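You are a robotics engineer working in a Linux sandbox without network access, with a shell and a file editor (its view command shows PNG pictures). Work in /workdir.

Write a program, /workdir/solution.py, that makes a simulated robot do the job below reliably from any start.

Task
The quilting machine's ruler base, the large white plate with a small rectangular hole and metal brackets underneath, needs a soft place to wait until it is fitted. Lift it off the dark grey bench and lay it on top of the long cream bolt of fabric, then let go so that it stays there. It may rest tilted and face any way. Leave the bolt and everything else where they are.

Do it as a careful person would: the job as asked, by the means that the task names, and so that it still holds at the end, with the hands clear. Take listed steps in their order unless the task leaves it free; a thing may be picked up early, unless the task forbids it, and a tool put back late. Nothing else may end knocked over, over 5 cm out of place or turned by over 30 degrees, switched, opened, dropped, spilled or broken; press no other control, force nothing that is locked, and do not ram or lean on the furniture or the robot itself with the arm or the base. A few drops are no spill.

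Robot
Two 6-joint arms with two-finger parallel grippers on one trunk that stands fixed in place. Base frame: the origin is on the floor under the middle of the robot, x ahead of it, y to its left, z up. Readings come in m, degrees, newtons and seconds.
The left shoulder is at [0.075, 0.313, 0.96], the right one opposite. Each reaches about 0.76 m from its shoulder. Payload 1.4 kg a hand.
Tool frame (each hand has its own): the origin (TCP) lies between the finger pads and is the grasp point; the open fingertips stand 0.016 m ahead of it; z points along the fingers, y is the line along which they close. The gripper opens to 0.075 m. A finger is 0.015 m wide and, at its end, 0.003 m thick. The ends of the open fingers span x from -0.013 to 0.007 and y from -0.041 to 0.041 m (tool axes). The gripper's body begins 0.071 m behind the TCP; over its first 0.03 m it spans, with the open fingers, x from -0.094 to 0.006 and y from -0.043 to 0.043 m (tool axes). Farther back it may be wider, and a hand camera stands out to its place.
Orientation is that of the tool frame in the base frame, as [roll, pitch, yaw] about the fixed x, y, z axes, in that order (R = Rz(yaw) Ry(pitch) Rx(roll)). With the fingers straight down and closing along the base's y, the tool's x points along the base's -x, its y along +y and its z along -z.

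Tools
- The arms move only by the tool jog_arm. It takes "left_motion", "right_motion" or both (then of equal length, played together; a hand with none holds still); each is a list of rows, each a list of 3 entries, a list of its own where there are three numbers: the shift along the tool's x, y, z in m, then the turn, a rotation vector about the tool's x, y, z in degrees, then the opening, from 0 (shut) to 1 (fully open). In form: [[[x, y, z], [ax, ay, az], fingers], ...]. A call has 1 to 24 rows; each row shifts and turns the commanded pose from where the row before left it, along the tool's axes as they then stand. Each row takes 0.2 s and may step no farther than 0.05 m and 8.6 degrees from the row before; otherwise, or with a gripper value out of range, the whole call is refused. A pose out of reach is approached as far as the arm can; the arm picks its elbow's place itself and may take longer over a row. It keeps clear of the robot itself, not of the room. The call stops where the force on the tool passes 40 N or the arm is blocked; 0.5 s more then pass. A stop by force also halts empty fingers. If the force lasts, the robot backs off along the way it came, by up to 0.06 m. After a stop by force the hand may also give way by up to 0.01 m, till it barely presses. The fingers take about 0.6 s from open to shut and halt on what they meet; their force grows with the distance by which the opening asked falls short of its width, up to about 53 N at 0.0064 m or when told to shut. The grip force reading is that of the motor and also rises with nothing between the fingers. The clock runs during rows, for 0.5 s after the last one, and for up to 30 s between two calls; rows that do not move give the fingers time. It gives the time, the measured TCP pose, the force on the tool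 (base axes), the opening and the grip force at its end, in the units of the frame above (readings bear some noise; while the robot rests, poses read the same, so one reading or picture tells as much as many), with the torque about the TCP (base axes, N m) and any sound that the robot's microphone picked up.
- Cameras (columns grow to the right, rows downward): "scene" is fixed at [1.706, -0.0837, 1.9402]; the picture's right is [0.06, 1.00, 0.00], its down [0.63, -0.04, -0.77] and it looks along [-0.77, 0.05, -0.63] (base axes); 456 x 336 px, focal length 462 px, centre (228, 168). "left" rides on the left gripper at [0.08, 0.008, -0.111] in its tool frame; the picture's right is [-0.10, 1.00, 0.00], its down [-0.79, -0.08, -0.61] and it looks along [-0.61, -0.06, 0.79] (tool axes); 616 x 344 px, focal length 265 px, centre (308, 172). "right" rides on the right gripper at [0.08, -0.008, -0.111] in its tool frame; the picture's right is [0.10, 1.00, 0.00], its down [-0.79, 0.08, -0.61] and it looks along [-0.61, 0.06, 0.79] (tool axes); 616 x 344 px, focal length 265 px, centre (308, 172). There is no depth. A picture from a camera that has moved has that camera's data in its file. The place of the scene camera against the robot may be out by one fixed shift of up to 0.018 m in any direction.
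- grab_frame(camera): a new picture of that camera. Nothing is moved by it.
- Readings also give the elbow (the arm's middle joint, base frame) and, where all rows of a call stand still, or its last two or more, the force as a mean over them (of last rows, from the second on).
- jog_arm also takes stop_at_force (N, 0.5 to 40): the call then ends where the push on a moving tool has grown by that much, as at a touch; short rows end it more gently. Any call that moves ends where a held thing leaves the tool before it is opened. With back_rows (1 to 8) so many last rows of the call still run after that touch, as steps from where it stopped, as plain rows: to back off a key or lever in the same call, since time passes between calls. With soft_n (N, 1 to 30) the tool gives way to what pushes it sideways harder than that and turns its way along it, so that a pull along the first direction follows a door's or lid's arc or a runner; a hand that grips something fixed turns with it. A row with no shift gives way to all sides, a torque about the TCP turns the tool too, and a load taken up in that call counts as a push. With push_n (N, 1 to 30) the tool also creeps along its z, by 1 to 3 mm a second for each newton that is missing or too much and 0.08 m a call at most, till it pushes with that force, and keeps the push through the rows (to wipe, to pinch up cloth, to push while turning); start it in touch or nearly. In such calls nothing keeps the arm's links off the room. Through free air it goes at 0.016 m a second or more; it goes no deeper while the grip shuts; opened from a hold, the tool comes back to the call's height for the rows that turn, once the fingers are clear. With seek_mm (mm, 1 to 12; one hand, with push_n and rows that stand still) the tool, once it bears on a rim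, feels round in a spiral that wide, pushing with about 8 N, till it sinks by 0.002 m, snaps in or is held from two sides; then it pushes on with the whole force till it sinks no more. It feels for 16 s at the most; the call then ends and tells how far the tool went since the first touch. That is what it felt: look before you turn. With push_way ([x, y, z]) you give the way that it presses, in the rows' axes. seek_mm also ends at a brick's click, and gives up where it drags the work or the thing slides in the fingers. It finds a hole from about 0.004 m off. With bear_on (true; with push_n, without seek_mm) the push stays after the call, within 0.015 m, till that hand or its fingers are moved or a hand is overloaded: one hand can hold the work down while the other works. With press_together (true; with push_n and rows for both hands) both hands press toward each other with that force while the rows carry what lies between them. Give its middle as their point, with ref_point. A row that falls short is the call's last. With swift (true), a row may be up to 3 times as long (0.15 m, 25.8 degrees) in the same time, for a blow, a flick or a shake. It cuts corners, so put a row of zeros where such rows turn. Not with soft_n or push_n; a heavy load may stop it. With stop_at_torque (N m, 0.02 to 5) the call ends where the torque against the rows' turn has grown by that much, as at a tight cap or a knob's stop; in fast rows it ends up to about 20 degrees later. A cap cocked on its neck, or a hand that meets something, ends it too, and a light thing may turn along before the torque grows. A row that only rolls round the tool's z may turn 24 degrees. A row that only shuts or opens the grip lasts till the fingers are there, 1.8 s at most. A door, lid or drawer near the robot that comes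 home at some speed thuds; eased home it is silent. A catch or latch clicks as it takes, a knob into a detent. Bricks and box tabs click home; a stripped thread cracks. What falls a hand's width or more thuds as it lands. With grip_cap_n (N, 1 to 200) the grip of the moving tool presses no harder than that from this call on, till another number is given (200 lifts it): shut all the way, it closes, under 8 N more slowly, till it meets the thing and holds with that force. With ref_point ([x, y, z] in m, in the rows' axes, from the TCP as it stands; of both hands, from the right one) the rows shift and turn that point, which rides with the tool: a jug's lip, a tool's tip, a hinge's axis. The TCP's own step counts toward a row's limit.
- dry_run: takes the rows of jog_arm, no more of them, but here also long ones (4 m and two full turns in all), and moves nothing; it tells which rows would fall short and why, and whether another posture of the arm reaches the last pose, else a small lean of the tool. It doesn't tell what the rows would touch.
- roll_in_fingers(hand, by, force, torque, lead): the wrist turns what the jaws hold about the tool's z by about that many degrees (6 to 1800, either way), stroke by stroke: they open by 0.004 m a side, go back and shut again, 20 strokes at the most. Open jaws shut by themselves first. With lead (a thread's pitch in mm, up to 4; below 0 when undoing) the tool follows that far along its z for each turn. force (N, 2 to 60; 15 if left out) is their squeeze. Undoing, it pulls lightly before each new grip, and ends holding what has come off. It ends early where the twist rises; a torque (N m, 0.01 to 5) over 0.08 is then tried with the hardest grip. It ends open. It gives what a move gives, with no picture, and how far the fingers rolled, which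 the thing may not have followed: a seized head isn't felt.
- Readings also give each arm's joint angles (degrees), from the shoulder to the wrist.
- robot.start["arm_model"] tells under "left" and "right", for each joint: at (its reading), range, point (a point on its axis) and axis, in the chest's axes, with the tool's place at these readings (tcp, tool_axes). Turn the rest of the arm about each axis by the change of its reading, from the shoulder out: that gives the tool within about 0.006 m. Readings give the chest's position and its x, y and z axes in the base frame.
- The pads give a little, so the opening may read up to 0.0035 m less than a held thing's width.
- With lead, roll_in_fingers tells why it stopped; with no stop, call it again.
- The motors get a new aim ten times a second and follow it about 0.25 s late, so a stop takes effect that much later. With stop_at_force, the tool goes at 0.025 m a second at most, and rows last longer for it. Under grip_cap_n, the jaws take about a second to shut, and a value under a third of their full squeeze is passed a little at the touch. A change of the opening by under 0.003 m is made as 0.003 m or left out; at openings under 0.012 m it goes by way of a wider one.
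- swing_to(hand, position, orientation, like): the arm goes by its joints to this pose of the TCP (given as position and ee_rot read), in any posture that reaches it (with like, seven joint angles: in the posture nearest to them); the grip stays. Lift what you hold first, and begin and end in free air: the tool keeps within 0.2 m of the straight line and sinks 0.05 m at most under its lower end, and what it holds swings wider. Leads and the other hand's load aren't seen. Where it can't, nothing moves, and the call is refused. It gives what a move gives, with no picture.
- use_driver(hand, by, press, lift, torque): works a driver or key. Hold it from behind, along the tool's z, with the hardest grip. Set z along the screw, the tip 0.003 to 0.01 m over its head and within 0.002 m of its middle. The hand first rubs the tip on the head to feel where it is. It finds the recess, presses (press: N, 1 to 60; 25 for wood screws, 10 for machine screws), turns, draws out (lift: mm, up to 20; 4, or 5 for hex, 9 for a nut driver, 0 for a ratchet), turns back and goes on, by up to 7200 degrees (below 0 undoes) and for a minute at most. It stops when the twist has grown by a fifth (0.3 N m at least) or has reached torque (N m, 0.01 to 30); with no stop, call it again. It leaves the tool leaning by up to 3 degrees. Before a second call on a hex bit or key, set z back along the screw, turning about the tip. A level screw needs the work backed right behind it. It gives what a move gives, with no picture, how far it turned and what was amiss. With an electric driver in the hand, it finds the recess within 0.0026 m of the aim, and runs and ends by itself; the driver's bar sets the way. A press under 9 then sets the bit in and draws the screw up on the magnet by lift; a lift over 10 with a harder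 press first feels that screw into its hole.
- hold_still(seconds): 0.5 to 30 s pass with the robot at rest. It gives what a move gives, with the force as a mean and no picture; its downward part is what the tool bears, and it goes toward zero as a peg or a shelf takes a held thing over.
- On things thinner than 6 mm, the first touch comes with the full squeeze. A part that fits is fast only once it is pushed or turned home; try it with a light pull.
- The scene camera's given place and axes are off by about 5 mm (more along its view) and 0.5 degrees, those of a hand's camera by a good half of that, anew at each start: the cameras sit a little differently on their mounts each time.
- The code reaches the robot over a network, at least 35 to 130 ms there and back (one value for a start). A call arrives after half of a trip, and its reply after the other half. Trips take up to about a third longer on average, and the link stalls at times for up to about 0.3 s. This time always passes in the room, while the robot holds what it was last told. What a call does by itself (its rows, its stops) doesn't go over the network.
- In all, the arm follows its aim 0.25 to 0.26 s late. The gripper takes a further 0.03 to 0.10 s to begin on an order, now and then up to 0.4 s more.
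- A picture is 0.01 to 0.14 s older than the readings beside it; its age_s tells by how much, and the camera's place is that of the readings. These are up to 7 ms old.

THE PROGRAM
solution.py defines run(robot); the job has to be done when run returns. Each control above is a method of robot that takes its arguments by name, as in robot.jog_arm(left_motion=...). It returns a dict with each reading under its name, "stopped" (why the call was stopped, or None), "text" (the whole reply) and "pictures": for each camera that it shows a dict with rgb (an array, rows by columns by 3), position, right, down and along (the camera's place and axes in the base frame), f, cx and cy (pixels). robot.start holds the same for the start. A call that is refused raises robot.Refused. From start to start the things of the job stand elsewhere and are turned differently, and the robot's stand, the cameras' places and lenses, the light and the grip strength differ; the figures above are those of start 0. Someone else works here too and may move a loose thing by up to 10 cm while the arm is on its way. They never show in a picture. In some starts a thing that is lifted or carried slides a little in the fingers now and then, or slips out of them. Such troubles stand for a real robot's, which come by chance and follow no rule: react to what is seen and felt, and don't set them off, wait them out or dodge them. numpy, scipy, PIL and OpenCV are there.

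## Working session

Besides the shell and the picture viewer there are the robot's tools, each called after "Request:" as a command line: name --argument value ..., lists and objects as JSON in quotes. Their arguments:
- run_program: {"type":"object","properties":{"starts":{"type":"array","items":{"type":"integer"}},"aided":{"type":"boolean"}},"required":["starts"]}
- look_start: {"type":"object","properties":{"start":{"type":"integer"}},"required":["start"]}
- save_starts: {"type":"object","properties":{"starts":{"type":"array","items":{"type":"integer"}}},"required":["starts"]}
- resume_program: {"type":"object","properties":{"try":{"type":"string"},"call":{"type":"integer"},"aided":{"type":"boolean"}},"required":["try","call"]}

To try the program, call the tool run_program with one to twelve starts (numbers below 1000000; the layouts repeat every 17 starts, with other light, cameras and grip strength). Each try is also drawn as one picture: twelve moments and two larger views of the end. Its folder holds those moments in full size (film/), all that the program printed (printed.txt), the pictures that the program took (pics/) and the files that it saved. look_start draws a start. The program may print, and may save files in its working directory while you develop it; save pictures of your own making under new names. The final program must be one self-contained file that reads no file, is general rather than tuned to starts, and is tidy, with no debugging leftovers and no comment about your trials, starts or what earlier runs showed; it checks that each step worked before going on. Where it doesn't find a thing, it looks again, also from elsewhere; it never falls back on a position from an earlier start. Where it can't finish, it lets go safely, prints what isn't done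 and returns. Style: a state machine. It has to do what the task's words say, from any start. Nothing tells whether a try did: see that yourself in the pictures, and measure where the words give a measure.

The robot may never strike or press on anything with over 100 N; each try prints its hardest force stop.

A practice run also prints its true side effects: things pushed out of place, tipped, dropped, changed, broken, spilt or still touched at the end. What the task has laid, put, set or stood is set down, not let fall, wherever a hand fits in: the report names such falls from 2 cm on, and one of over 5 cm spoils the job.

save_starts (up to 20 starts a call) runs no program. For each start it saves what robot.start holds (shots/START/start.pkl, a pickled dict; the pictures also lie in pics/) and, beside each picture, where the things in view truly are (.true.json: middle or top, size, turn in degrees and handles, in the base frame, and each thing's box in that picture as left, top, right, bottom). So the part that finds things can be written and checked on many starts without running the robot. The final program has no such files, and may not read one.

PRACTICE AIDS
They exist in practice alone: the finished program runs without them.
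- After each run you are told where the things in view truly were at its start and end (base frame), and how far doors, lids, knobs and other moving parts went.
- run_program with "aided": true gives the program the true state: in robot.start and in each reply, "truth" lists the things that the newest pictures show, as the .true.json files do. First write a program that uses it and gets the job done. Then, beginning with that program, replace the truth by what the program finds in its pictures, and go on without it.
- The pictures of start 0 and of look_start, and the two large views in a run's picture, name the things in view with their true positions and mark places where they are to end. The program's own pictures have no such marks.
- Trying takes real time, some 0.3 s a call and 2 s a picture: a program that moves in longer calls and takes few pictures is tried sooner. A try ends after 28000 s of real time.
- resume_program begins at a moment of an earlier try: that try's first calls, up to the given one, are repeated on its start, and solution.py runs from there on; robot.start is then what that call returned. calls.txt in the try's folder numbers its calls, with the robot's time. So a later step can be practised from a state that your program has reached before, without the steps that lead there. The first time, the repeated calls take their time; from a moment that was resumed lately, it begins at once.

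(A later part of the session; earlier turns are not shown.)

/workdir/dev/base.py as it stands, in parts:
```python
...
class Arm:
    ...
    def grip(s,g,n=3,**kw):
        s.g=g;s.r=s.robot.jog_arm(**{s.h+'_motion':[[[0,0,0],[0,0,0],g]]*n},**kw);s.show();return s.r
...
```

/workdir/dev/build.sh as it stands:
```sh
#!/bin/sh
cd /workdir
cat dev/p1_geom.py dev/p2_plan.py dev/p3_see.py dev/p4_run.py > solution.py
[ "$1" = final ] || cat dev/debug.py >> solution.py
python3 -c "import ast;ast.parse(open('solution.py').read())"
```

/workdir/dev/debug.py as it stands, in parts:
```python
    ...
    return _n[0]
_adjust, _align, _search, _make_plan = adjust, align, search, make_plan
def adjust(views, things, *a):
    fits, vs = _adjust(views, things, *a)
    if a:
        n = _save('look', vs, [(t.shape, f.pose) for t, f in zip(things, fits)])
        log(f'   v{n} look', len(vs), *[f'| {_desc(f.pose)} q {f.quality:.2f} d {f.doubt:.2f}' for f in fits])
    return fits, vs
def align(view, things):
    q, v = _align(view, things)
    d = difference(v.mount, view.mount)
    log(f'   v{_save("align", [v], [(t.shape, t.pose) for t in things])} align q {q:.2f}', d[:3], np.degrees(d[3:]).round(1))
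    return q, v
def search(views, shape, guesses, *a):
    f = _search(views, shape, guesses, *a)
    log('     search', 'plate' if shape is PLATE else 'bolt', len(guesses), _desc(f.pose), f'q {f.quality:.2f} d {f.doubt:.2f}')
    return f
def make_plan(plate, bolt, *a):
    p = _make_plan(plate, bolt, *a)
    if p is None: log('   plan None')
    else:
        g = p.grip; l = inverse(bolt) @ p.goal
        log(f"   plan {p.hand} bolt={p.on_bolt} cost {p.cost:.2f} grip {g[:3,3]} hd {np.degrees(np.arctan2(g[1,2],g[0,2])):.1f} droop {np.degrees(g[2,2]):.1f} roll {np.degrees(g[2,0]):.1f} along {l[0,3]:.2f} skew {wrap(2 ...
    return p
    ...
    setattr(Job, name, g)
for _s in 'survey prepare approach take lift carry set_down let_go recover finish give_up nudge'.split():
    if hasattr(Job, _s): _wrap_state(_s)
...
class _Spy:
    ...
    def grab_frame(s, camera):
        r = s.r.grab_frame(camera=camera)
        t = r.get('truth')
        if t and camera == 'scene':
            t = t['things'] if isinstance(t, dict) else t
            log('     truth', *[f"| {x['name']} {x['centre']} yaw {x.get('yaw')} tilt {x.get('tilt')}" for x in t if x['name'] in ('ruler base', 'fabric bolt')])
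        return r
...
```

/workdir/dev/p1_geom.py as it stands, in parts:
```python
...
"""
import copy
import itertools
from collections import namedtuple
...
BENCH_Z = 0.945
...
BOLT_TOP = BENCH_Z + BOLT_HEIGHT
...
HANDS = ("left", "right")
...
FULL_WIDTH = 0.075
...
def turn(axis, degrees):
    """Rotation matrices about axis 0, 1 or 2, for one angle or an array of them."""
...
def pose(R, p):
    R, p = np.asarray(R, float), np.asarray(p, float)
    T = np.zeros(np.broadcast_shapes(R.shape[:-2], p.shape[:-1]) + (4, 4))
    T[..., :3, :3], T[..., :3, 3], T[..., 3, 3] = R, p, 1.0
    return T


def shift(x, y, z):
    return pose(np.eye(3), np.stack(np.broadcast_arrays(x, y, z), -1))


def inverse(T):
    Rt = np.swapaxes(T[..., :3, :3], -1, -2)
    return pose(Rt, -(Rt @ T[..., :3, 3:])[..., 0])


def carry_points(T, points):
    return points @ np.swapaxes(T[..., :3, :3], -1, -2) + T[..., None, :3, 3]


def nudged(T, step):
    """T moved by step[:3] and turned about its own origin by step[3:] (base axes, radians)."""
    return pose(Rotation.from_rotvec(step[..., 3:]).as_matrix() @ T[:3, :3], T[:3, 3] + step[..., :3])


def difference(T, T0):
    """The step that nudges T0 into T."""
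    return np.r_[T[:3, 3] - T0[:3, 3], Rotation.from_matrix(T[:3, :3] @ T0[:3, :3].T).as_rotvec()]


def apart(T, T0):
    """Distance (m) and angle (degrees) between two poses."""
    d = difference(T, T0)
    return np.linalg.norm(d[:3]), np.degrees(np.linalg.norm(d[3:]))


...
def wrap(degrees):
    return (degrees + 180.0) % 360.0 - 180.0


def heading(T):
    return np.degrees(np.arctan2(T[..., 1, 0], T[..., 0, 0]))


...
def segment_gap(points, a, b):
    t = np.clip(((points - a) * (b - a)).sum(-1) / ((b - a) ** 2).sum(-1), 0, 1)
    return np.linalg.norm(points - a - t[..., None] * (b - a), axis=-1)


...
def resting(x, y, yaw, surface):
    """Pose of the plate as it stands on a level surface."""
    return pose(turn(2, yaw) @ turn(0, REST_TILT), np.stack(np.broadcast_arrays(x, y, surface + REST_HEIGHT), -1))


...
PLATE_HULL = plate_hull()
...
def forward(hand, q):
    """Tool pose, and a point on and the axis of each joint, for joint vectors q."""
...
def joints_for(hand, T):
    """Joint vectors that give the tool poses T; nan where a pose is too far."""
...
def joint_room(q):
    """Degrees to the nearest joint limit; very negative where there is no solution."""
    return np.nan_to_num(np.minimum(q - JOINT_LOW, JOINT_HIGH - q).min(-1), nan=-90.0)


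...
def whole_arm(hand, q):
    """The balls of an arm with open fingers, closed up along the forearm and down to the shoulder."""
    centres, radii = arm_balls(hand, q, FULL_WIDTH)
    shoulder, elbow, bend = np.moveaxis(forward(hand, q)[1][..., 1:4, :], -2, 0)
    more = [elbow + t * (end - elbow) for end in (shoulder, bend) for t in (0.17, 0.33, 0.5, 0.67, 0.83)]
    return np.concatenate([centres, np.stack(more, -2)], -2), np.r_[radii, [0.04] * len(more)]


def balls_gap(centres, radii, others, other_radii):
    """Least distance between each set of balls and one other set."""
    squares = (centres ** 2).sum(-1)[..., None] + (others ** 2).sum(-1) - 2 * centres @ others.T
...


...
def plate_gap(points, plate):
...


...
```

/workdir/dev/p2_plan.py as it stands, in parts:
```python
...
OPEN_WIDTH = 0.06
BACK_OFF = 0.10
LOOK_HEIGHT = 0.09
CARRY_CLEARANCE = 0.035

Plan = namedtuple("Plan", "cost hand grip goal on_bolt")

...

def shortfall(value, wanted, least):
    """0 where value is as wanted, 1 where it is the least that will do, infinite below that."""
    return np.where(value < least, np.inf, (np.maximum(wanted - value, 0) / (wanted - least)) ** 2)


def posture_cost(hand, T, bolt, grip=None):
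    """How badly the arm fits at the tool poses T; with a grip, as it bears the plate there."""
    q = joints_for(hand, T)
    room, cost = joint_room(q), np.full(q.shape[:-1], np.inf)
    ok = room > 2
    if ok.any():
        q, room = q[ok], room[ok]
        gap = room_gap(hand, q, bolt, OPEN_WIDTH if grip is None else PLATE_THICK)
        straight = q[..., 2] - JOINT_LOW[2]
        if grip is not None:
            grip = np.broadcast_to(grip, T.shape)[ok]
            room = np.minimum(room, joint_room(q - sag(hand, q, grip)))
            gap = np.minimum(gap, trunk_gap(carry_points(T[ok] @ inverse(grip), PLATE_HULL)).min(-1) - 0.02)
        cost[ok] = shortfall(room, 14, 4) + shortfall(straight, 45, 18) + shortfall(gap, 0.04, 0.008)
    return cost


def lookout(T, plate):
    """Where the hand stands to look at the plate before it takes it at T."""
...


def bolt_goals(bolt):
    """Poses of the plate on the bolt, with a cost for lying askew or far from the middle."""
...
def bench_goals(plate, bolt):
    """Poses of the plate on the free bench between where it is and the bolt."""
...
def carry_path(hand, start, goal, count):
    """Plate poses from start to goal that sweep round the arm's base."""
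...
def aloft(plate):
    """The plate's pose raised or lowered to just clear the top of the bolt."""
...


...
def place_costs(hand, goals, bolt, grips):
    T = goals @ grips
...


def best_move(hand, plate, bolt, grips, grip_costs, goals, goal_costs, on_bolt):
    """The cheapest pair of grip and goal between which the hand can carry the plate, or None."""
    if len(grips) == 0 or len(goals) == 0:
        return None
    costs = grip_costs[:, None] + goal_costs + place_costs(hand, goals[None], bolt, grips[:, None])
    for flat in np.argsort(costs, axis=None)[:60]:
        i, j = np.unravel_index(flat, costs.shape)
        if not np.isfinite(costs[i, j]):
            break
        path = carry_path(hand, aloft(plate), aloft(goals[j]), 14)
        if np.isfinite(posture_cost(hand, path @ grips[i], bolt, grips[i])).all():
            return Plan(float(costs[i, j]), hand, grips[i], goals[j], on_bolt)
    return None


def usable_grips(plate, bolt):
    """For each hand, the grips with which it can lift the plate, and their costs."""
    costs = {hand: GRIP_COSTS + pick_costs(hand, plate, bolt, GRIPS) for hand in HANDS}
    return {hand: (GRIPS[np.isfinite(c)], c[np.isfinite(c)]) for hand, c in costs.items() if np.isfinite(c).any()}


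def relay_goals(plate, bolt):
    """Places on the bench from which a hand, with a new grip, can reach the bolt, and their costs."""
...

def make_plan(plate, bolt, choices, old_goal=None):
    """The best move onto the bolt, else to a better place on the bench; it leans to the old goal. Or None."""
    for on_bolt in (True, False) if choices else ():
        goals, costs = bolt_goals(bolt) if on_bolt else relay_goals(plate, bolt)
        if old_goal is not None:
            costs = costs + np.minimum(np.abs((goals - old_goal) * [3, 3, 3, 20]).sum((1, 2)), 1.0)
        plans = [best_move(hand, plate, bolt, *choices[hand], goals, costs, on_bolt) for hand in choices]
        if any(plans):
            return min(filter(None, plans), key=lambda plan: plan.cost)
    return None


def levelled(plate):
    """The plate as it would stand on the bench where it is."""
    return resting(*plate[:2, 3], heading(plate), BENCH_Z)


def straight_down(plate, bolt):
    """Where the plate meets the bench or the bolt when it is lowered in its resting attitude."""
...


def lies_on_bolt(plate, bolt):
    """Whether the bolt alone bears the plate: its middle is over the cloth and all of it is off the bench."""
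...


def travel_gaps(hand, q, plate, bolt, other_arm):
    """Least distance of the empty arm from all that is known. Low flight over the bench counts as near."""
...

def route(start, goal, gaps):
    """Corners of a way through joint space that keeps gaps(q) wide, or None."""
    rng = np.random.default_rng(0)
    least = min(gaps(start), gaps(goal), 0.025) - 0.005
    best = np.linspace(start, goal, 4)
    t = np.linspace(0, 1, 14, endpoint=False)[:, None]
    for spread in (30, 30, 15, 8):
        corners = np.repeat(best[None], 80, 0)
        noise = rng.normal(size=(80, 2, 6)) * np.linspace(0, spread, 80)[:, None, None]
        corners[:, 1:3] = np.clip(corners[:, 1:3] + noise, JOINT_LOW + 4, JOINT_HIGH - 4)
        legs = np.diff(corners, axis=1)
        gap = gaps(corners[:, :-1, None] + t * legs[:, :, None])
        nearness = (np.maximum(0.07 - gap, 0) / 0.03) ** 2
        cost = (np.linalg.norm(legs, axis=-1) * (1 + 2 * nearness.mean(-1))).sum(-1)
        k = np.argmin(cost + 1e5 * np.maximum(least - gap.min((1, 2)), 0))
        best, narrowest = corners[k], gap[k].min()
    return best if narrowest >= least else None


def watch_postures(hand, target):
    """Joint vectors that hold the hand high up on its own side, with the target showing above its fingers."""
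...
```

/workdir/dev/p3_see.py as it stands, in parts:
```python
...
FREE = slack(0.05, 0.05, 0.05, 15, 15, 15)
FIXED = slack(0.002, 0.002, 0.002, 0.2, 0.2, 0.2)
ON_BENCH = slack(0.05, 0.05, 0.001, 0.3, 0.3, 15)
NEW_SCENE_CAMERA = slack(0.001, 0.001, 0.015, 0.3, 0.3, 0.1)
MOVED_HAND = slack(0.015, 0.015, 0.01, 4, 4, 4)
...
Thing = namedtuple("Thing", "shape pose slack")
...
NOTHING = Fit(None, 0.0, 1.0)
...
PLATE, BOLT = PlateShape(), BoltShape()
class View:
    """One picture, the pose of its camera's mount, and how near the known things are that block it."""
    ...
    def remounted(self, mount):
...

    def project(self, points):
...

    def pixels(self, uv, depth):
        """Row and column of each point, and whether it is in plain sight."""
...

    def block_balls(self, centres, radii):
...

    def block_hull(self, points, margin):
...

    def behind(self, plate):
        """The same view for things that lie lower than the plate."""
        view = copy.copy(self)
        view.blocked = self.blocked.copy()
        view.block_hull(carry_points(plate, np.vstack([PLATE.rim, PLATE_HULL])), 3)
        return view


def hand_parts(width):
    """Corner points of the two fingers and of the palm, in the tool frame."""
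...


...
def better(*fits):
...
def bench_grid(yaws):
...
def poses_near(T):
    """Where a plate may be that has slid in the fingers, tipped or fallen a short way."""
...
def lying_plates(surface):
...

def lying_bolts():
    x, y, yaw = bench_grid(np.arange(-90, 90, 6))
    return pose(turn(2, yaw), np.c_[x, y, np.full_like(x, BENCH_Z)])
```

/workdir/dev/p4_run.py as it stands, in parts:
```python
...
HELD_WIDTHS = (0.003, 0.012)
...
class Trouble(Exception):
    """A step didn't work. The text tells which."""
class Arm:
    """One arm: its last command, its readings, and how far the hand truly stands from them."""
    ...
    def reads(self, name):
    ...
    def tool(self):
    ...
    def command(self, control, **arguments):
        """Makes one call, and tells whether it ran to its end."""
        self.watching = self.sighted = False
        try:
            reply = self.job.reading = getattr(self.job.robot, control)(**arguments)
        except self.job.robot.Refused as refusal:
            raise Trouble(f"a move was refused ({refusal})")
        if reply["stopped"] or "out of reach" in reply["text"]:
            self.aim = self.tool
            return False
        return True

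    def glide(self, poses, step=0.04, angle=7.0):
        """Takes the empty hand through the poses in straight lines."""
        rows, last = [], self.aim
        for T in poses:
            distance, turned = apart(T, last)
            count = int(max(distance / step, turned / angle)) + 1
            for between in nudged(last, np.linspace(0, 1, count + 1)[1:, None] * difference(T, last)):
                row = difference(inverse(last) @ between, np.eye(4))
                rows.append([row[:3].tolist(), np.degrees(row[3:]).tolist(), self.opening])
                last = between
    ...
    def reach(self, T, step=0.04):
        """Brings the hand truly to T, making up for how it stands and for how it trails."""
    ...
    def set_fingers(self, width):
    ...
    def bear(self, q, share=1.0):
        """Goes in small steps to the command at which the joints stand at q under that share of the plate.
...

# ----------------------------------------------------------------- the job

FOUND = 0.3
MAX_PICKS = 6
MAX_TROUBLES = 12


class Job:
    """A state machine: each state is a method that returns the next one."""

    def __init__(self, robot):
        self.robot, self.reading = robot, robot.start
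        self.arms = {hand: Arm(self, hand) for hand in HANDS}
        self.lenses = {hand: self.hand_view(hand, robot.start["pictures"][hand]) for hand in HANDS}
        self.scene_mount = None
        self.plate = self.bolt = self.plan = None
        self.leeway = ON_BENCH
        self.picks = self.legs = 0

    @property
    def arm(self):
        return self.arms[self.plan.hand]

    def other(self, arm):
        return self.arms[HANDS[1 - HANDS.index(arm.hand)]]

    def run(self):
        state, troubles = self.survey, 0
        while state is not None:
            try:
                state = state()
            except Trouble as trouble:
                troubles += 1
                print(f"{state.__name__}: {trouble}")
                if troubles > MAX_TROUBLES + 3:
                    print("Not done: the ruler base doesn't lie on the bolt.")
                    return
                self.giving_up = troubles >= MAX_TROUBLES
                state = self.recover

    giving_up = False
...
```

View /tmp/bf.png

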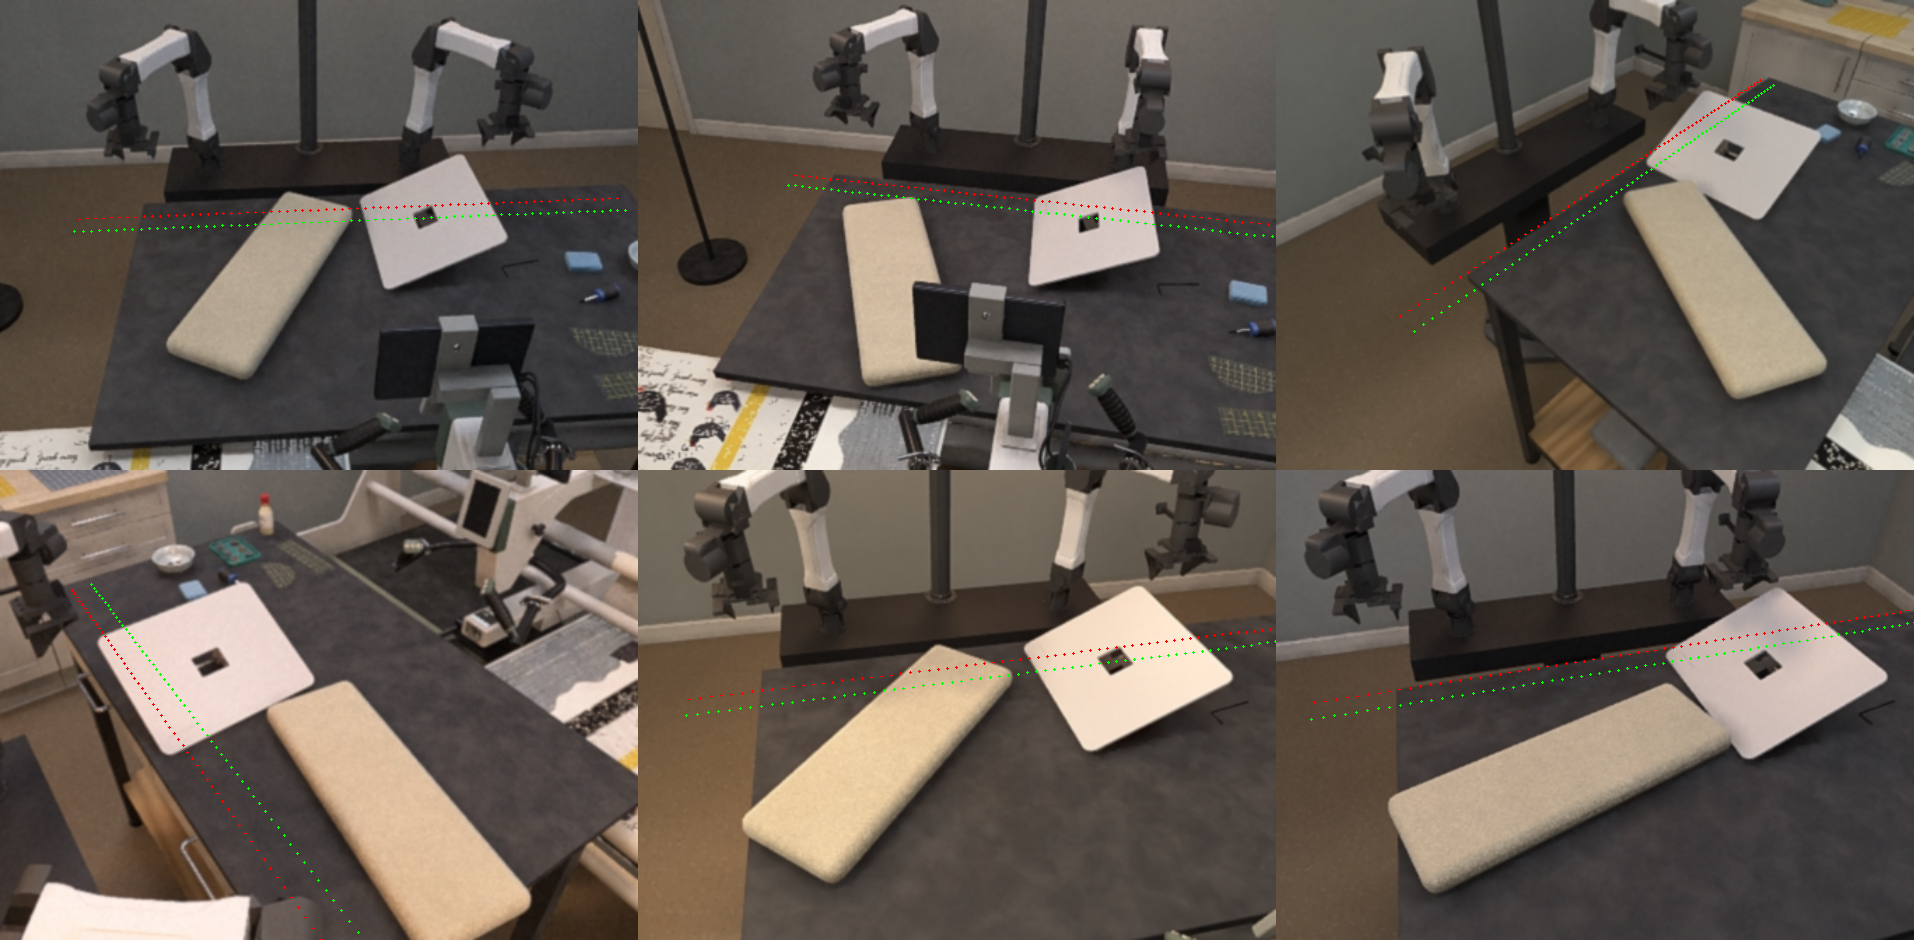

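```bash
cd /workdir && cp -r dev dev_bak1 && python3 - <<'E'
p='dev/p2_plan.py'; s=open(p).read()
s=s.replace('''CARRY_CLEARANCE = 0.035
''','''CARRY_CLEARANCE = 0.035
RELAY_COST = 1.5
''')
s=s.replace('''def shortfall(value, wanted, least):
    """0 where value is as wanted, 1 where it is the least that will do, infinite below that."""
    return np.where(value < least, np.inf, (np.maximum(wanted - value, 0) / (wanted - least)) ** 2)
''','''def shortfall(value, wanted, least):
    """0 where value is as wanted, 2 where it is the least that will do, infinite below that."""
    return np.where(value < least, np.inf, 2 * (np.maximum(wanted - value, 0) / (wanted - least)) ** 2.5)
''')
s=s.replace("    ok = room > 2\n","    ok = room > 1\n")
s=s.replace("shortfall(room, 14, 4) + shortfall(straight, 45, 18) + shortfall(gap, 0.04, 0.008)","shortfall(room, 15, 1) + shortfall(straight, 46, 10) + shortfall(gap, 0.04, 0.003)")
a=s.index('def make_plan'); b=s.index('def levelled')
s=s[:a]+'''def cheapest(plans):
    return min(filter(None, plans), key=lambda plan: plan.cost, default=None)


def make_plan(plate, bolt):
    """The best move onto the bolt or, where that is much harder, to a better place on the bench. Or None."""
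    choices = usable_grips(plate, bolt)
    direct = cheapest(best_move(hand, plate, bolt, *choices[hand], *bolt_goals(bolt), True) for hand in choices)
    if not choices or direct and direct.cost < 2 * RELAY_COST:
        return direct
    goals, costs = relay_goals(plate, bolt)
    relays = [best_move(hand, plate, bolt, *choices[hand], goals, costs + RELAY_COST, False) for hand in choices]
    return cheapest([direct, *relays])


def revise_plan(plan, grip, plate, bolt):
    """The plan for the grip as it now is, with a goal near the old one if that will do. Or None."""
    def stay_near(goals, costs, on_bolt):
        costs = costs + np.minimum(np.abs((goals - plan.goal) * [3, 3, 3, 20]).sum((1, 2)), 3.0) / (1 + 2 * on_bolt)
        return best_move(plan.hand, plate, bolt, grip[None], np.zeros(1), goals, costs, on_bolt)

    if plan.on_bolt:
        revised = stay_near(*bolt_goals(bolt), True) or stay_near(*relay_goals(plate, bolt), False)
        if revised:
            return revised
    return stay_near(bench_goals(plate, bolt), 0.0, False)


'''+s[b:]
open(p,'w').write(s)
E
cat > dev/tplan.py <<'E'
import json,time,sys
exec(open('dev/p1_geom.py').read()+open('dev/p2_plan.py').read())
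np.set_printoptions(precision=3,suppress=True,linewidth=200)
def layout(s):
    t=json.load(open(f'shots/{s}/pics/000_scene.true.json'))['things']
    p=next(x for x in t if x['name']=='ruler base');b=next(x for x in t if x['name']=='fabric bolt')
    P=resting(*p['centre'][:2],p['yaw'],BENCH_Z);P[:2,3]+=.0425*P[:2,2]
    return P,pose(turn(2,b['yaw']),[*b['centre'][:2],BENCH_Z])
def desc(p,B):
    if p is None: return 'None'
    g=p.grip;l=inverse(B)@p.goal;sk=wrap(2*(90-heading(l)))/2
    return f"{p.hand} {'bolt ' if p.on_bolt else 'RELAY'} cost {p.cost:.2f} grip {g[:2,3]} hd {np.degrees(np.arctan2(g[1,2],g[0,2])):.0f} up {g[2,1]:.0f} along {l[0,3]:.2f} skew {sk:.0f} at {p.goal[:2,3]} yaw {heading(p.goal):.0f} q {joints_for(p.hand,p.goal@g).round(0)}"
if __name__=='__main__':
    rng=np.random.default_rng(0)
    for s in range(17):
        P,B=layout(s);t=time.time()
        p=make_plan(P,B); print(s,desc(p,B),f'{time.time()-t:.1f}s')
        if not p.on_bolt: print('   ->',desc(make_plan(p.goal,B),B))
        else:
            r=[]
            for k in range(12):
                g=nudged(p.grip,np.r_[rng.normal(size=3)*.006,np.radians([2,3,5])*rng.normal(size=3)])
                goals,c=bolt_goals(B)
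                m=best_move(p.hand,aloft(P),B,g[None],np.zeros(1),goals,c,True); r.append(m.cost if m else np.inf)
            print('     ',np.round(r,1))
E
python3 dev/tplan.py
```

```text
0 left bolt  cost 1.09 grip [-0.136  0.09 ] hd -35 up -1 along 0.00 skew 30 at [ 0.636 -0.147] yaw 33 q [ 58.  34.  69.  12. 146.  91.] 0.1s
      [0.4 0.3 0.4 0.4 0.4 0.5 0.5 0.9 0.4 0.3 0.5 0.4]
1 left bolt  cost 0.65 grip [-0.136  0.09 ] hd -35 up -1 along 0.00 skew 0 at [ 0.586 -0.223] yaw 24 q [ 64.  35.  69.  10. 143.  88.] 0.2s
      [0. 0. 0. 0. 0. 0. 0. 0. 0. 0. 0. 0.]
2 left bolt  cost 2.12 grip [-0.137  0.094] hd -40 up -1 along -0.02 skew 40 at [ 0.593 -0.211] yaw 32 q [ 64.  40.  58.  21. 146.  95.] 0.1s
      [1.1 1.  1.1 1.2 1.6 0.9 1.4 0.8 1.2 1.1 1.3 1.4]
3 left bolt  cost 1.17 grip [-0.136  0.09 ] hd -35 up -1 along 0.06 skew 25 at [ 0.649 -0.175] yaw 29 q [ 57.  37.  65.  11. 141.  87.] 0.1s
      [0.6 0.6 0.6 0.2 0.7 0.4 0.6 0.4 0.4 0.4 0.6 0.3]
4 left bolt  cost 0.95 grip [-0.133  0.045] hd -10 up -1 along -0.00 skew -5 at [ 0.594 -0.22 ] yaw -61 q [ 24.  46.  66. -15.  44.  61.] 0.1s
      [0. 0. 0. 0. 0. 0. 0. 0. 0. 0. 0. 0.]
5 left bolt  cost 1.97 grip [-0.136  0.09 ] hd -35 up -1 along 0.08 skew 35 at [ 0.683 -0.172] yaw 29 q [ 53.  42.  57.  12. 138.  85.] 0.1s
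      [1.2 1.4 1.3 1.  1.2 1.4 1.5 1.1 1.2 1.5 1.6 1.5]
6 left bolt  cost 0.64 grip [-0.136  0.09 ] hd -35 up -1 along -0.00 skew 0 at [ 0.688 -0.178] yaw -9 q [30. 31. 77. -4. 79. 66.] 0.3s
      [0. 0. 0. 0. 0. 0. 0. 0. 0. 0. 0. 0.]
7 right bolt  cost 2.88 grip [-0.12   0.009] hd 0 up -1 along -0.06 skew -30 at [ 0.751 -0.261] yaw -38 q [ 27.  54.  58. -22. 155. -65.] 0.1s
      [inf inf inf 0.7 0.6 inf inf inf inf 0.7 inf 0.6]
8 left bolt  cost 1.58 grip [-0.135  0.058] hd -15 up -1 along -0.06 skew -25 at [ 0.639 -0.114] yaw -54 q [12. 45. 64. -7. 35. 56.] 0.1s
      [0.7 0.4 0.7 0.5 0.4 0.5 0.6 0.5 0.4 0.4 0.5 0.6]
9 left bolt  cost 1.60 grip [-0.135  0.058] hd -15 up -1 along -0.04 skew -25 at [ 0.666 -0.265] yaw -39 q [31. 50. 56. -9. 69. 63.] 0.1s
      [0.5 0.5 0.3 0.5 0.5 0.5 0.6 0.6 0.5 0.4 0.8 0.4]
10 left bolt  cost 1.03 grip [-0.136  0.09 ] hd -35 up -1 along -0.04 skew 25 at [ 0.712 -0.096] yaw 36 q [ 49.  38.  63.  11. 140.  86.] 0.1s
      [0.5 0.4 0.3 0.4 0.4 0.6 0.4 0.5 0.3 0.5 0.4 0.5]
11 left bolt  cost 1.13 grip [-0.136  0.09 ] hd -35 up -1 along 0.04 skew 25 at [ 0.663 -0.158] yaw 33 q [ 56.  41.  59.  15. 144.  89.] 0.1s
      [0.4 0.5 0.5 0.5 0.6 0.4 0.5 0.4 0.4 0.7 0.5 0.3]
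12 left bolt  cost 0.88 grip [-0.136  0.09 ] hd -35 up -1 along -0.02 skew 20 at [ 0.624 -0.174] yaw 33 q [ 61.  39.  61.  18. 148.  93.] 0.1s
      [0.3 0.2 0.3 0.3 0.2 0.3 0.2 0.2 0.3 0.2 0.1 0.4]
13 left bolt  cost 0.64 grip [-0.136  0.09 ] hd -35 up -1 along -0.00 skew 0 at [ 0.717 -0.168] yaw 17 q [ 44.  37.  68.   2. 117.  76.] 0.2s
      [0. 0. 0. 0. 0. 0. 0. 0. 0. 0. 0. 0.]
14 left bolt  cost 1.06 grip [-0.136  0.09 ] hd -35 up -1 along 0.06 skew 20 at [ 0.671 -0.203] yaw 22 q [ 53.  40.  62.   7. 131.  82.] 0.2s
      [0.4 0.5 0.4 0.4 0.4 0.4 0.7 0.4 0.3 0.4 0.4 0.3]
15 left bolt  cost 0.65 grip [-0.136  0.09 ] hd -35 up -1 along 0.00 skew 0 at [ 0.621 -0.195] yaw -8 q [37. 20. 93. -9. 87. 68.] 0.2s
      [0. 0. 0. 0. 0. 0. 0. 0. 0. 0. 0. 0.]
16 left bolt  cost 0.81 grip [-0.136  0.09 ] hd -35 up -1 along 0.02 skew 20 at [ 0.602 -0.202] yaw 28 q [ 62.  36.  66.  13. 145.  90.] 0.1s
      [0.1 0.2 0.3 0.2 0.2 0.2 0.1 0.2 0.1 0.1 0.3 0.1]
```

```bash
cd /workdir && python3 - <<'E'
p='dev/p2_plan.py'; s=open(p).read()
a=s.index('def best_move'); b=s.index('def usable_grips')
s=s[:a]+'''def best_move(hand, plate, bolt, grips, grip_costs, goals, goal_costs, on_bolt):
    """The cheapest pair of grip and goal between which the hand can carry the plate, or None."""
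    if len(grips) == 0 or len(goals) == 0:
        return None
    costs = grip_costs[:, None] + goal_costs + place_costs(hand, goals[None], bolt, grips[:, None])
    best, least = None, np.inf
    for i, j in zip(*np.unravel_index(np.argsort(costs, axis=None)[:80], costs.shape)):
        if costs[i, j] >= least:
            break
        path = carry_path(hand, aloft(plate), aloft(goals[j]), 14)[1:]
        cost = float(costs[i, j] + posture_cost(hand, path @ grips[i], bolt, grips[i]).max())
        if cost < least:
            best, least = Plan(cost, hand, grips[i], goals[j], on_bolt), cost
    return best


'''+s[b:]
s=s.replace("RELAY_COST = 1.5","RELAY_COST = 0.8").replace("direct.cost < 2 * RELAY_COST","direct.cost < 3 * RELAY_COST")
open(p,'w').write(s)
E
python3 dev/tplan.py
```

```text
0 left bolt  cost 1.09 grip [-0.136  0.09 ] hd -35 up -1 along 0.00 skew 30 at [ 0.636 -0.147] yaw 33 q [ 58.  34.  69.  12. 146.  91.] 0.1s
      [0.4 0.3 0.4 0.4 0.4 0.5 0.5 1.  0.4 0.3 0.5 0.4]
1 left bolt  cost 0.65 grip [-0.136  0.09 ] hd -35 up -1 along 0.00 skew 0 at [ 0.586 -0.223] yaw 24 q [ 64.  35.  69.  10. 143.  88.] 0.2s
      [0. 0. 0. 0. 0. 0. 0. 0. 0. 0. 0. 0.]
2 left bolt  cost 2.21 grip [-0.136  0.09 ] hd -35 up -1 along -0.02 skew 45 at [ 0.592 -0.214] yaw 27 q [ 64.  37.  65.  14. 146.  90.] 0.1s
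      [1.5 1.2 1.5 1.5 2.  1.1 1.6 0.9 1.2 1.2 1.5 1.5]
3 left bolt  cost 1.18 grip [-0.136  0.09 ] hd -35 up -1 along 0.06 skew 25 at [ 0.649 -0.175] yaw 29 q [ 57.  37.  65.  11. 141.  87.] 0.1s
      [0.7 0.7 0.7 0.2 0.7 0.4 0.6 0.4 0.4 0.4 0.6 0.4]
4 left bolt  cost 0.95 grip [-0.133  0.045] hd -10 up -1 along -0.00 skew -5 at [ 0.594 -0.22 ] yaw -61 q [ 24.  46.  66. -15.  44.  61.] 0.1s
      [0. 0. 0. 0. 0. 0. 0. 0. 0. 0. 0. 0.]
5 left bolt  cost 2.05 grip [-0.136  0.09 ] hd -35 up -1 along 0.10 skew 35 at [ 0.665 -0.163] yaw 29 q [ 54.  37.  66.   9. 139.  86.] 0.1s
      [1.2 1.5 1.4 1.  1.2 1.4 1.5 1.2 1.3 1.6 1.7 1.7]
6 left bolt  cost 0.64 grip [-0.136  0.09 ] hd -35 up -1 along -0.00 skew 0 at [ 0.688 -0.178] yaw -9 q [30. 31. 77. -4. 79. 66.] 0.3s
      [0. 0. 0. 0. 0. 0. 0. 0. 0. 0. 0. 0.]
7 left RELAY cost 2.85 grip [-0.136  0.09 ] hd -35 up -1 along -0.03 skew 82 at [0.66 0.04] yaw 30 q [ 36.   6. 120. -20. 123.  78.] 3.9s
   -> right bolt  cost 1.45 grip [-0.136  0.09 ] hd -35 up -1 along -0.02 skew 35 at [ 0.79  -0.249] yaw 77 q [-17.  38.  63.  17.  32. -93.]
8 left bolt  cost 1.59 grip [-0.135  0.058] hd -15 up -1 along -0.06 skew -25 at [ 0.639 -0.114] yaw -54 q [12. 45. 64. -7. 35. 56.] 0.1s
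      [0.7 0.7 0.8 0.5 0.4 0.8 0.8 0.7 0.9 0.4 0.7 0.4]
9 left bolt  cost 1.62 grip [-0.135  0.058] hd -15 up -1 along -0.06 skew -25 at [ 0.648 -0.274] yaw -39 q [ 33.  46.  61. -11.  71.  63.] 0.1s
      [1.  0.4 0.7 0.5 0.4 0.6 0.6 0.6 0.4 0.4 0.7 0.7]
10 left bolt  cost 1.06 grip [-0.136  0.09 ] hd -35 up -1 along -0.04 skew 25 at [ 0.712 -0.096] yaw 36 q [ 49.  38.  63.  11. 140.  86.] 0.1s
      [0.5 0.4 0.4 0.4 0.5 0.4 0.6 0.6 0.5 0.5 0.5 0.7]
11 left bolt  cost 1.15 grip [-0.136  0.09 ] hd -35 up -1 along 0.06 skew 25 at [ 0.646 -0.147] yaw 33 q [ 57.  35.  67.  12. 145.  90.] 0.1s
      [0.6 0.5 0.3 0.5 0.5 0.8 0.5 0.6 0.4 0.6 0.5 0.6]
12 left bolt  cost 0.92 grip [-0.136  0.09 ] hd -35 up -1 along -0.02 skew 25 at [ 0.622 -0.177] yaw 28 q [ 59.  33.  72.   9. 142.  88.] 0.1s
      [0.2 0.3 0.3 0.3 0.3 0.2 0.2 0.2 0.2 0.4 0.3 0.1]
13 left bolt  cost 0.64 grip [-0.136  0.09 ] hd -35 up -1 along -0.00 skew 0 at [ 0.717 -0.168] yaw 17 q [ 44.  37.  68.   2. 117.  76.] 0.2s
      [0. 0. 0. 0. 0. 0. 0. 0. 0. 0. 0. 0.]
14 left bolt  cost 1.10 grip [-0.136  0.09 ] hd -35 up -1 along 0.06 skew 20 at [ 0.671 -0.203] yaw 22 q [ 53.  40.  62.   7. 131.  82.] 0.2s
      [0.5 0.4 0.3 0.4 0.4 0.4 0.4 0.2 0.5 0.4 0.5 0.4]
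15 left bolt  cost 0.65 grip [-0.136  0.09 ] hd -35 up -1 along 0.00 skew 0 at [ 0.621 -0.195] yaw -8 q [37. 20. 93. -9. 87. 68.] 0.2s
      [0. 0. 0. 0. 0. 0. 0. 0. 0. 0. 0. 0.]
16 left bolt  cost 0.82 grip [-0.136  0.09 ] hd -35 up -1 along 0.02 skew 20 at [ 0.602 -0.202] yaw 28 q [ 62.  36.  66.  13. 145.  90.] 0.1s
      [0.2 0.5 0.3 0.3 0.3 0.2 0.2 0.2 0.2 0.2 0.2 0.3]
```

```bash
cd /workdir && python3 - <<'E'
p='dev/p3_see.py'; s=open(p).read()
s=s.replace('''        """The same view for things that lie lower than the plate."""
        view = copy.copy(self)
        view.blocked = self.blocked.copy()
        view.block_hull(carry_points(plate, np.vstack([PLATE.rim, PLATE_HULL])), 3)
        return view
''','''        """The same view for things that lie lower than the plate, without what it hides or shades."""
        view = copy.copy(self)
        view.blocked = self.blocked.copy()
        points = carry_points(plate, np.vstack([PLATE.rim, PLATE_HULL]))
        view.block_hull(np.vstack([points, np.minimum(points, [np.inf, np.inf, BOLT_TOP])]), 3)
        return view
''')
s=s.replace('''def lying_bolts():
    x, y, yaw = bench_grid(np.arange(-90, 90, 6))
    return pose(turn(2, yaw), np.c_[x, y, np.full_like(x, BENCH_Z)])
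''','''def lying_bolts(last=None):
    """Poses of the bolt anywhere on the bench, or as far from the last one as it may have been pushed."""
    x, y, yaw = bench_grid(np.arange(-90, 90, 6))
    poses = pose(turn(2, yaw), np.c_[x, y, np.full_like(x, BENCH_Z)])
    if last is None:
        return poses
    return poses[(np.hypot(x - last[0, 3], y - last[1, 3]) < 0.15) & (np.abs(wrap(2 * (yaw - heading(last)))) < 80)]
''')
open(p,'w').write(s)

p='dev/p2_plan.py'; s=open(p).read()
s=s.replace('''def route(start, goal, gaps):
    """Corners of a way through joint space that keeps gaps(q) wide, or None."""
    rng = np.random.default_rng(0)
''','''def route(start, goal, gaps, rng):
    """Corners of a way through joint space that keeps gaps(q) wide, or None."""
''')
s=s.replace('''def levelled(plate):''','''def coming_postures(plan, plate):
    """Joint vectors that the working arm will pass, up to its way out at the goal."""
    path = carry_path(plan.hand, aloft(plate), aloft(plan.goal), 4) @ plan.grip
    q = joints_for(plan.hand, np.concatenate([path, [plan.goal @ plan.grip @ shift(0, 0, -BACK_OFF)]]))
    return q[np.isfinite(q).all(1)]


def levelled(plate):''')
open(p,'w').write(s)

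p='dev/p4_run.py'; s=open(p).read()
a=s.index('# ----------------------------------------------------------------- the job')
s=s[:a]+'''# ----------------------------------------------------------------- the job

FOUND = 0.35
GLIMPSED = 0.12
DOUBTFUL = 0.18
MAX_PICKS = 7
MAX_LEGS = 20
MAX_TROUBLES = 10


class Job:
    """A state machine: each state is a method that returns the next one, or None at the end.

    survey -> prepare -> approach -> take -> lift -> carry -> set_down -> let_go -> survey
    -> withdraw -> survey -> finish. Trouble in any state leads to recover.
    """

    def __init__(self, robot):
        self.robot, self.reading = robot, robot.start
        self.arms = {hand: Arm(self, hand) for hand in HANDS}
        self.lenses = {hand: self.hand_view(hand, robot.start["pictures"][hand]) for hand in HANDS}
        self.scene_eye = np.array(robot.start["pictures"]["scene"]["position"])
        self.scene_mount = None
        self.plate = self.bolt = self.plan = None
        self.leeway = ON_BENCH
        self.at_plate = False
        self.picks = self.legs = self.troubles = 0
        self.rng = np.random.default_rng(0)

    @property
    def arm(self):
        return self.arms[self.plan.hand]

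    def other(self, arm):
        return self.arms[HANDS[1 - HANDS.index(arm.hand)]]

    def run(self):
        state = self.survey
        while state is not None:
            try:
                state = state()
            except Trouble as trouble:
                print(f"{state.__name__}: {trouble}")
                self.troubles += 1
                state = self.recover if self.troubles < MAX_TROUBLES + 3 else self.give_up

    # Looking.

    def hand_view(self, hand, picture):
        arm = self.arms[hand]
        view = View(picture, arm.tool)
        for part in hand_parts(arm.reads("width")):
            view.block_hull(carry_points(arm.tool, part), 6)
        view.slack = FIXED if arm.sighted else MOVED_HAND
        return view.remounted(nudged(arm.tool, arm.error))

    def view(self, camera):
        picture = self.robot.grab_frame(camera=camera)["pictures"][camera]
        if camera in HANDS:
            view = self.hand_view(camera, picture)
        elif self.scene_mount is None:
            view = View(picture)
            view.slack = NEW_SCENE_CAMERA
        else:
            view = View(picture).remounted(self.scene_mount)
        for hand, arm in self.arms.items():
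            if hand != camera:
                view.block_balls(*whole_arm(hand, arm.joints))
        return view

    def is_found(self, shape, fit):
        """Once the bolt is known, a glimpse of it will do: most of it may lie under the plate."""
        return fit.quality >= (GLIMPSED if shape is BOLT and self.bolt is not None else FOUND)

    def find(self, views, expected):
        """Those of plate and bolt that show: where they are expected if that fits well, else where they fit best."""
        plate = bolt = NOTHING
        if expected is not None:
            (plate, bolt), _ = adjust(views, [Thing(PLATE, expected, self.leeway), Thing(BOLT, self.bolt, ON_BENCH)])
        if plate.doubt > DOUBTFUL and self.leeway is FREE:
            plate = better(plate, search(views, PLATE, poses_near(expected), FREE))
        if plate.doubt > DOUBTFUL and all(arm.grip is None for arm in self.arms.values()):
            plate = better(plate, search(views, PLATE, lying_plates(BENCH_Z), self.leeway))
        if plate.quality < FOUND and self.leeway is FREE:
            plate = better(plate, search(views, PLATE, lying_plates(BOLT_TOP), FREE))
        if bolt.doubt > DOUBTFUL:
            above = plate.pose if plate.quality >= FOUND else expected
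            bolt = better(bolt, search(views, BOLT, lying_bolts(self.bolt), ON_BENCH, above))
        return [Thing(shape, fit.pose, leeway) for shape, fit, leeway
                in ((PLATE, plate, self.leeway), (BOLT, bolt, ON_BENCH)) if self.is_found(shape, fit)]

    def glance(self, expected):
        """Updates plate and bolt from the scene camera and the watching hands. Tells whether both were seen."""
        views = {"scene": self.view("scene")}
        views.update({hand: self.view(hand) for hand, arm in self.arms.items() if arm.sighted})
        things = self.find(list(views.values()), expected)
        for hand, arm in self.arms.items():
            if arm.watching and not arm.sighted:
                view = self.view(hand)
                things = things or self.find([view], expected)
                quality, view = align(view, things) if things else (0, view)
                if quality >= FOUND:
                    views[hand] = view
                    if len(things) < 2:
                        things = self.find(list(views.values()), expected)
        if len(things) < 2:
            return False
        fits, fitted = adjust(list(views.values()), things, (0.012, 0.007))
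        if not all(map(self.is_found, (PLATE, BOLT), fits)):
            return False
        plate, bolt = (fit.pose for fit in fits)
        self.plate = plate if self.leeway is FREE else levelled(plate)
        self.bolt = pose(turn(2, heading(bolt)), np.r_[bolt[:2, 3], BENCH_Z])
        for camera, view in zip(views, fitted):
            if camera == "scene" and self.scene_mount is None:
                self.scene_mount = view.mount
            elif camera in HANDS and not self.arms[camera].sighted:
                self.arms[camera].error = difference(view.mount, self.arms[camera].tool)
                self.arms[camera].sighted = True
        return True

    def look(self, spare):
        """Finds plate and bolt; where that fails, the spare arms look from other places."""
        holders = [arm for arm in self.arms.values() if arm.grip is not None]
        expected = holders[0].tool @ inverse(holders[0].grip) if holders else self.plate
        work = coming_postures(self.plan, self.plate) if len(spare) == 1 else ()
        tried = []
        while not self.glance(expected):
            if len(tried) >= 3 * len(spare):
                raise Trouble("the plate or the bolt isn't to be seen")
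            for arm in spare:
                tried.append(arm.tool[:3, 3])
                self.watch(arm, [] if expected is None else [expected], tried, work)

    def has_moved(self):
        """Looks, and tells whether the plate or the bolt is no longer where the plan took it to be."""
        plate, bolt = self.plate, self.bolt
        self.look([self.other(self.arm)])
        (slid, turned), gone = apart(self.plate, plate), np.linalg.norm((self.bolt - bolt)[:3, 3])
        return slid > 0.009 or turned > 3 or gone > 0.02

    # Moving an empty arm.

    def travel(self, arm, goal):
        other = self.other(arm)
        balls = whole_arm(other.hand, other.joints)
        corners = route(arm.joints, goal, lambda q: travel_gaps(arm.hand, q, self.plate, self.bolt, balls), self.rng)
        if corners is None:
            raise Trouble(f"the {arm.hand} arm has no free way")
        path = [np.linspace(a, b, int(np.abs(b - a).max() / 4) + 2)[1:] for a, b in zip(corners, corners[1:])]
        arm.glide(forward(arm.hand, np.vstack(path))[0])

    def watch(self, arm, plates, shunned=(), work=()):
        """Raises a hand to where it sees the bolt and these poses of the plate, out of everyone's way.

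        Work holds the other arm's coming joint vectors, shunned the places from which it saw too little.
        """
        faces = [(PLATE, P) for P in plates] + ([] if self.bolt is None else [(BOLT, self.bolt)])
        if not faces:
            faces = [(PLATE, shift(0.6, y, BOLT_TOP)) for y in (-0.2, 0.2)]
        q = watch_postures(arm.hand, np.mean([P[:3, 3] for _, P in faces], 0))
        T, other = forward(arm.hand, q)[0], self.other(arm)
        centres, radii = whole_arm(arm.hand, q)
        view = self.lenses[arm.hand].remounted(T)
        cost = np.abs(q - arm.joints).sum(1) / 2000
        for shape, P in faces:
            points = carry_points(P, shape.outside[::3])
            sight = view.pose[:, :3, 3] - P[:3, 3]
            facing = np.clip(sight @ P[:3, 2] / np.linalg.norm(sight, axis=1), 0, 0.6) / 0.6
            hidden = segment_gap(centres[:, ::2, None], points, self.scene_eye) < radii[::2, None] + 0.02
            cost += (1 - facing * view.pixels(*view.project(points))[1].mean(1)) ** 2 + hidden.any(1).mean(1)
        for busy in [other.joints, *work]:
            cost += 2 * shortfall(balls_gap(centres, radii, *whole_arm(other.hand, busy)), 0.18, 0.06)
        for P in plates:
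            cost += 2 * shortfall((plate_gap(centres, P) - radii).min(1), 0.15, 0.08)
        for place in shunned:
            cost += shortfall(np.linalg.norm(T[:, :3, 3] - place, axis=1), 0.28, 0.0)
        if not np.isfinite(cost.min()):
            raise Trouble(f"the {arm.hand} arm has no place to wait")
        self.travel(arm, q[cost.argmin()])
        arm.watching = True

    # The states.

    def survey(self):
        """Finds the things and sees what is left to do."""
        self.look(list(self.arms.values()))
        weary = self.troubles >= MAX_TROUBLES
        if self.picks and lies_on_bolt(self.plate, self.bolt):
            return self.finish if self.arm.watching or weary else self.withdraw
        return self.give_up if weary or self.picks >= MAX_PICKS else self.prepare

    def prepare(self):
        """Chooses hand, grip and goal, and sets the other hand to watch."""
        plan = make_plan(self.plate, self.bolt)
        if plan is None:
            raise Trouble("no hand can take the plate where it lies")
        self.plan = plan
        self.watch(self.other(self.arm), [self.plate, aloft(plan.goal)], work=coming_postures(plan, self.plate))
        return self.approach

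    def approach(self):
        """Brings the hand above its way in, and finds from there how it truly stands to the plate."""
        arm = self.arm
        arm.opening = OPEN_WIDTH / FULL_WIDTH
        self.travel(arm, joints_for(arm.hand, lookout(self.plate @ self.plan.grip, self.plate)))
        if self.has_moved():
            return self.prepare
        for rise in (0.0, 0.04, -0.03):
            if rise:
                arm.glide([shift(0, 0, rise) @ arm.aim])
            quality, view = align(self.view(arm.hand), [Thing(PLATE, self.plate, FIXED)])
            if quality >= FOUND / 2:
                arm.error = difference(view.mount, arm.tool)
                return self.take
        raise Trouble("the hand's camera doesn't show the plate")

    def take(self):
        """Slides the fingers over the rim and shuts them."""
        arm, T = self.arm, self.plate @ self.plan.grip
        arm.reach(T @ shift(0, 0, -BACK_OFF))
        if self.has_moved():
            return self.prepare
        self.at_plate = True
        arm.reach(T, 0.012)
        if self.has_moved():
            return self.let_go
        self.picks += 1
        arm.set_fingers(0.0)
        if not arm.holding:
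            raise Trouble("the fingers didn't shut on the plate")
        return self.lift

    def lift(self):
        """Takes over the plate's weight and raises it above the height of the bolt."""
        arm = self.arm
        arm.grip, arm.borne, arm.trim = inverse(self.plate) @ arm.tool, self.plate, np.zeros(6)
        self.leeway, self.legs = FREE, 0
        if arm.bear(joints_for(arm.hand, arm.tool)):
            arm.carry(carry_path(arm.hand, self.plate, aloft(self.plate), 30))
        return self.carry

    def carry(self):
        """Sees how the plate sits in the fingers, and takes it a leg nearer to its goal."""
        arm = self.arm
        self.look([self.other(arm)])
        arm.grip = inverse(self.plate) @ arm.tool
        plan = revise_plan(self.plan, arm.grip, self.plate, self.bolt)
        self.legs += 1
        if plan is None or self.legs > MAX_LEGS:
            raise Trouble("the plate can't be brought to its goal in this grip")
        self.plan, above, level = plan, aloft(plan.goal), aloft(levelled(self.plate))
        distance, angle = apart(self.plate, above)
        if distance < 0.018 and angle < 4:
            return self.set_down
        if self.plate[2, 3] < level[2, 3] - 0.02 or apart(self.plate, level)[1] > 6:
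            arm.carry(carry_path(arm.hand, self.plate, level, 30))
        else:
            arm.carry(carry_path(arm.hand, level, above, 100)[:100 // max(round(distance / 0.14), 1)])
        return self.carry

    def set_down(self):
        """Lowers the plate, hands its weight over, and sees that it stands as it should."""
        arm, goal, bolt = self.arm, self.plan.goal, self.bolt
        if not arm.lower(goal):
            return self.carry
        self.look([self.other(arm)])
        distance, angle = apart(inverse(self.bolt) @ self.plate, inverse(bolt) @ goal)
        if self.plan.on_bolt and (distance > 0.025 or angle > 10) and self.picks < MAX_PICKS:
            self.picks += 1
            return self.lift
        return self.let_go

    def let_go(self):
        """Opens the fingers and draws them off the plate along its faces."""
        arm, normal = self.arm, self.plate[:3, 2]
        arm.grip, self.at_plate = None, False
        arm.set_fingers(OPEN_WIDTH)
        out = np.cross(normal, np.cross(normal, arm.tool[:3, 2]))
        poses = pose(np.eye(3), np.linspace(0, BACK_OFF, 11)[:, None] * out / np.linalg.norm(out)) @ arm.aim
        arm.glide(poses[np.logical_and.accumulate(joint_room(joints_for(arm.hand, poses)) > 1)], 0.012)
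        return self.survey

    def withdraw(self):
        """Takes the hand well away from the plate."""
        self.watch(self.arm, [self.plate])
        return self.survey

    def recover(self):
        """After trouble: puts down what is held, where it is, or else gives both arms new places."""
        if self.at_plate:
            arm = self.arm
            if arm.grip is not None:
                self.plate = straight_down(arm.borne, self.bolt)
                if arm.reads("width") > HELD_WIDTHS[0] and not arm.lower(self.plate):
                    raise Trouble("the plate hasn't come to rest")
            return self.let_go
        for arm in self.arms.values():
            with contextlib.suppress(Trouble):
                self.watch(arm, [] if self.plate is None else [self.plate], [arm.tool[:3, 3]])
        return self.survey

    def finish(self):
        print("Done: the ruler base lies on the bolt.")

    def give_up(self):
        print("Not done: the ruler base doesn't lie on the bolt.")


def run(robot):
    Job(robot).run()
'''
s=s.replace('''                        return False
        return True


# ---''','''                        return False
        return True

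    def lower(self, goal):
        """Lowers the plate to the goal and hands its weight over. Tells whether the grip stayed firm."""
        q = joints_for(self.hand, goal @ self.grip)
        return (self.carry(carry_path(self.hand, self.tool @ inverse(self.grip), goal, 30), free=False)
                and all(self.bear(q, share) for share in (0.8, 0.6, 0.4, 0.2, 0.0))
                and all(self.bear(self.joints, 0.0) for _ in range(2)))


# ---''')
open(p,'w').write(s)
p='dev/p1_geom.py'; s=open(p).read()
s=s.replace("import copy\n","import contextlib\nimport copy\n")
open(p,'w').write(s)
p='dev/debug.py'; s=open(p).read()
s=s.replace("_adjust, _align, _search, _make_plan = adjust, align, search, make_plan","_adjust, _align, _search, _make_plan, _revise_plan = adjust, align, search, make_plan, revise_plan")
s=s.replace('''def make_plan(plate, bolt, *a):
    p = _make_plan(plate, bolt, *a)
''','''def make_plan(plate, bolt): return _show(_make_plan(plate, bolt), bolt)
def revise_plan(plan, grip, plate, bolt): return _show(_revise_plan(plan, grip, plate, bolt), bolt)
def _show(p, bolt):
''')
s=s.replace("give_up nudge'","give_up withdraw nudge'")
open(p,'w').write(s)
E
sh dev/build.sh
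```

```text
(no output)
```

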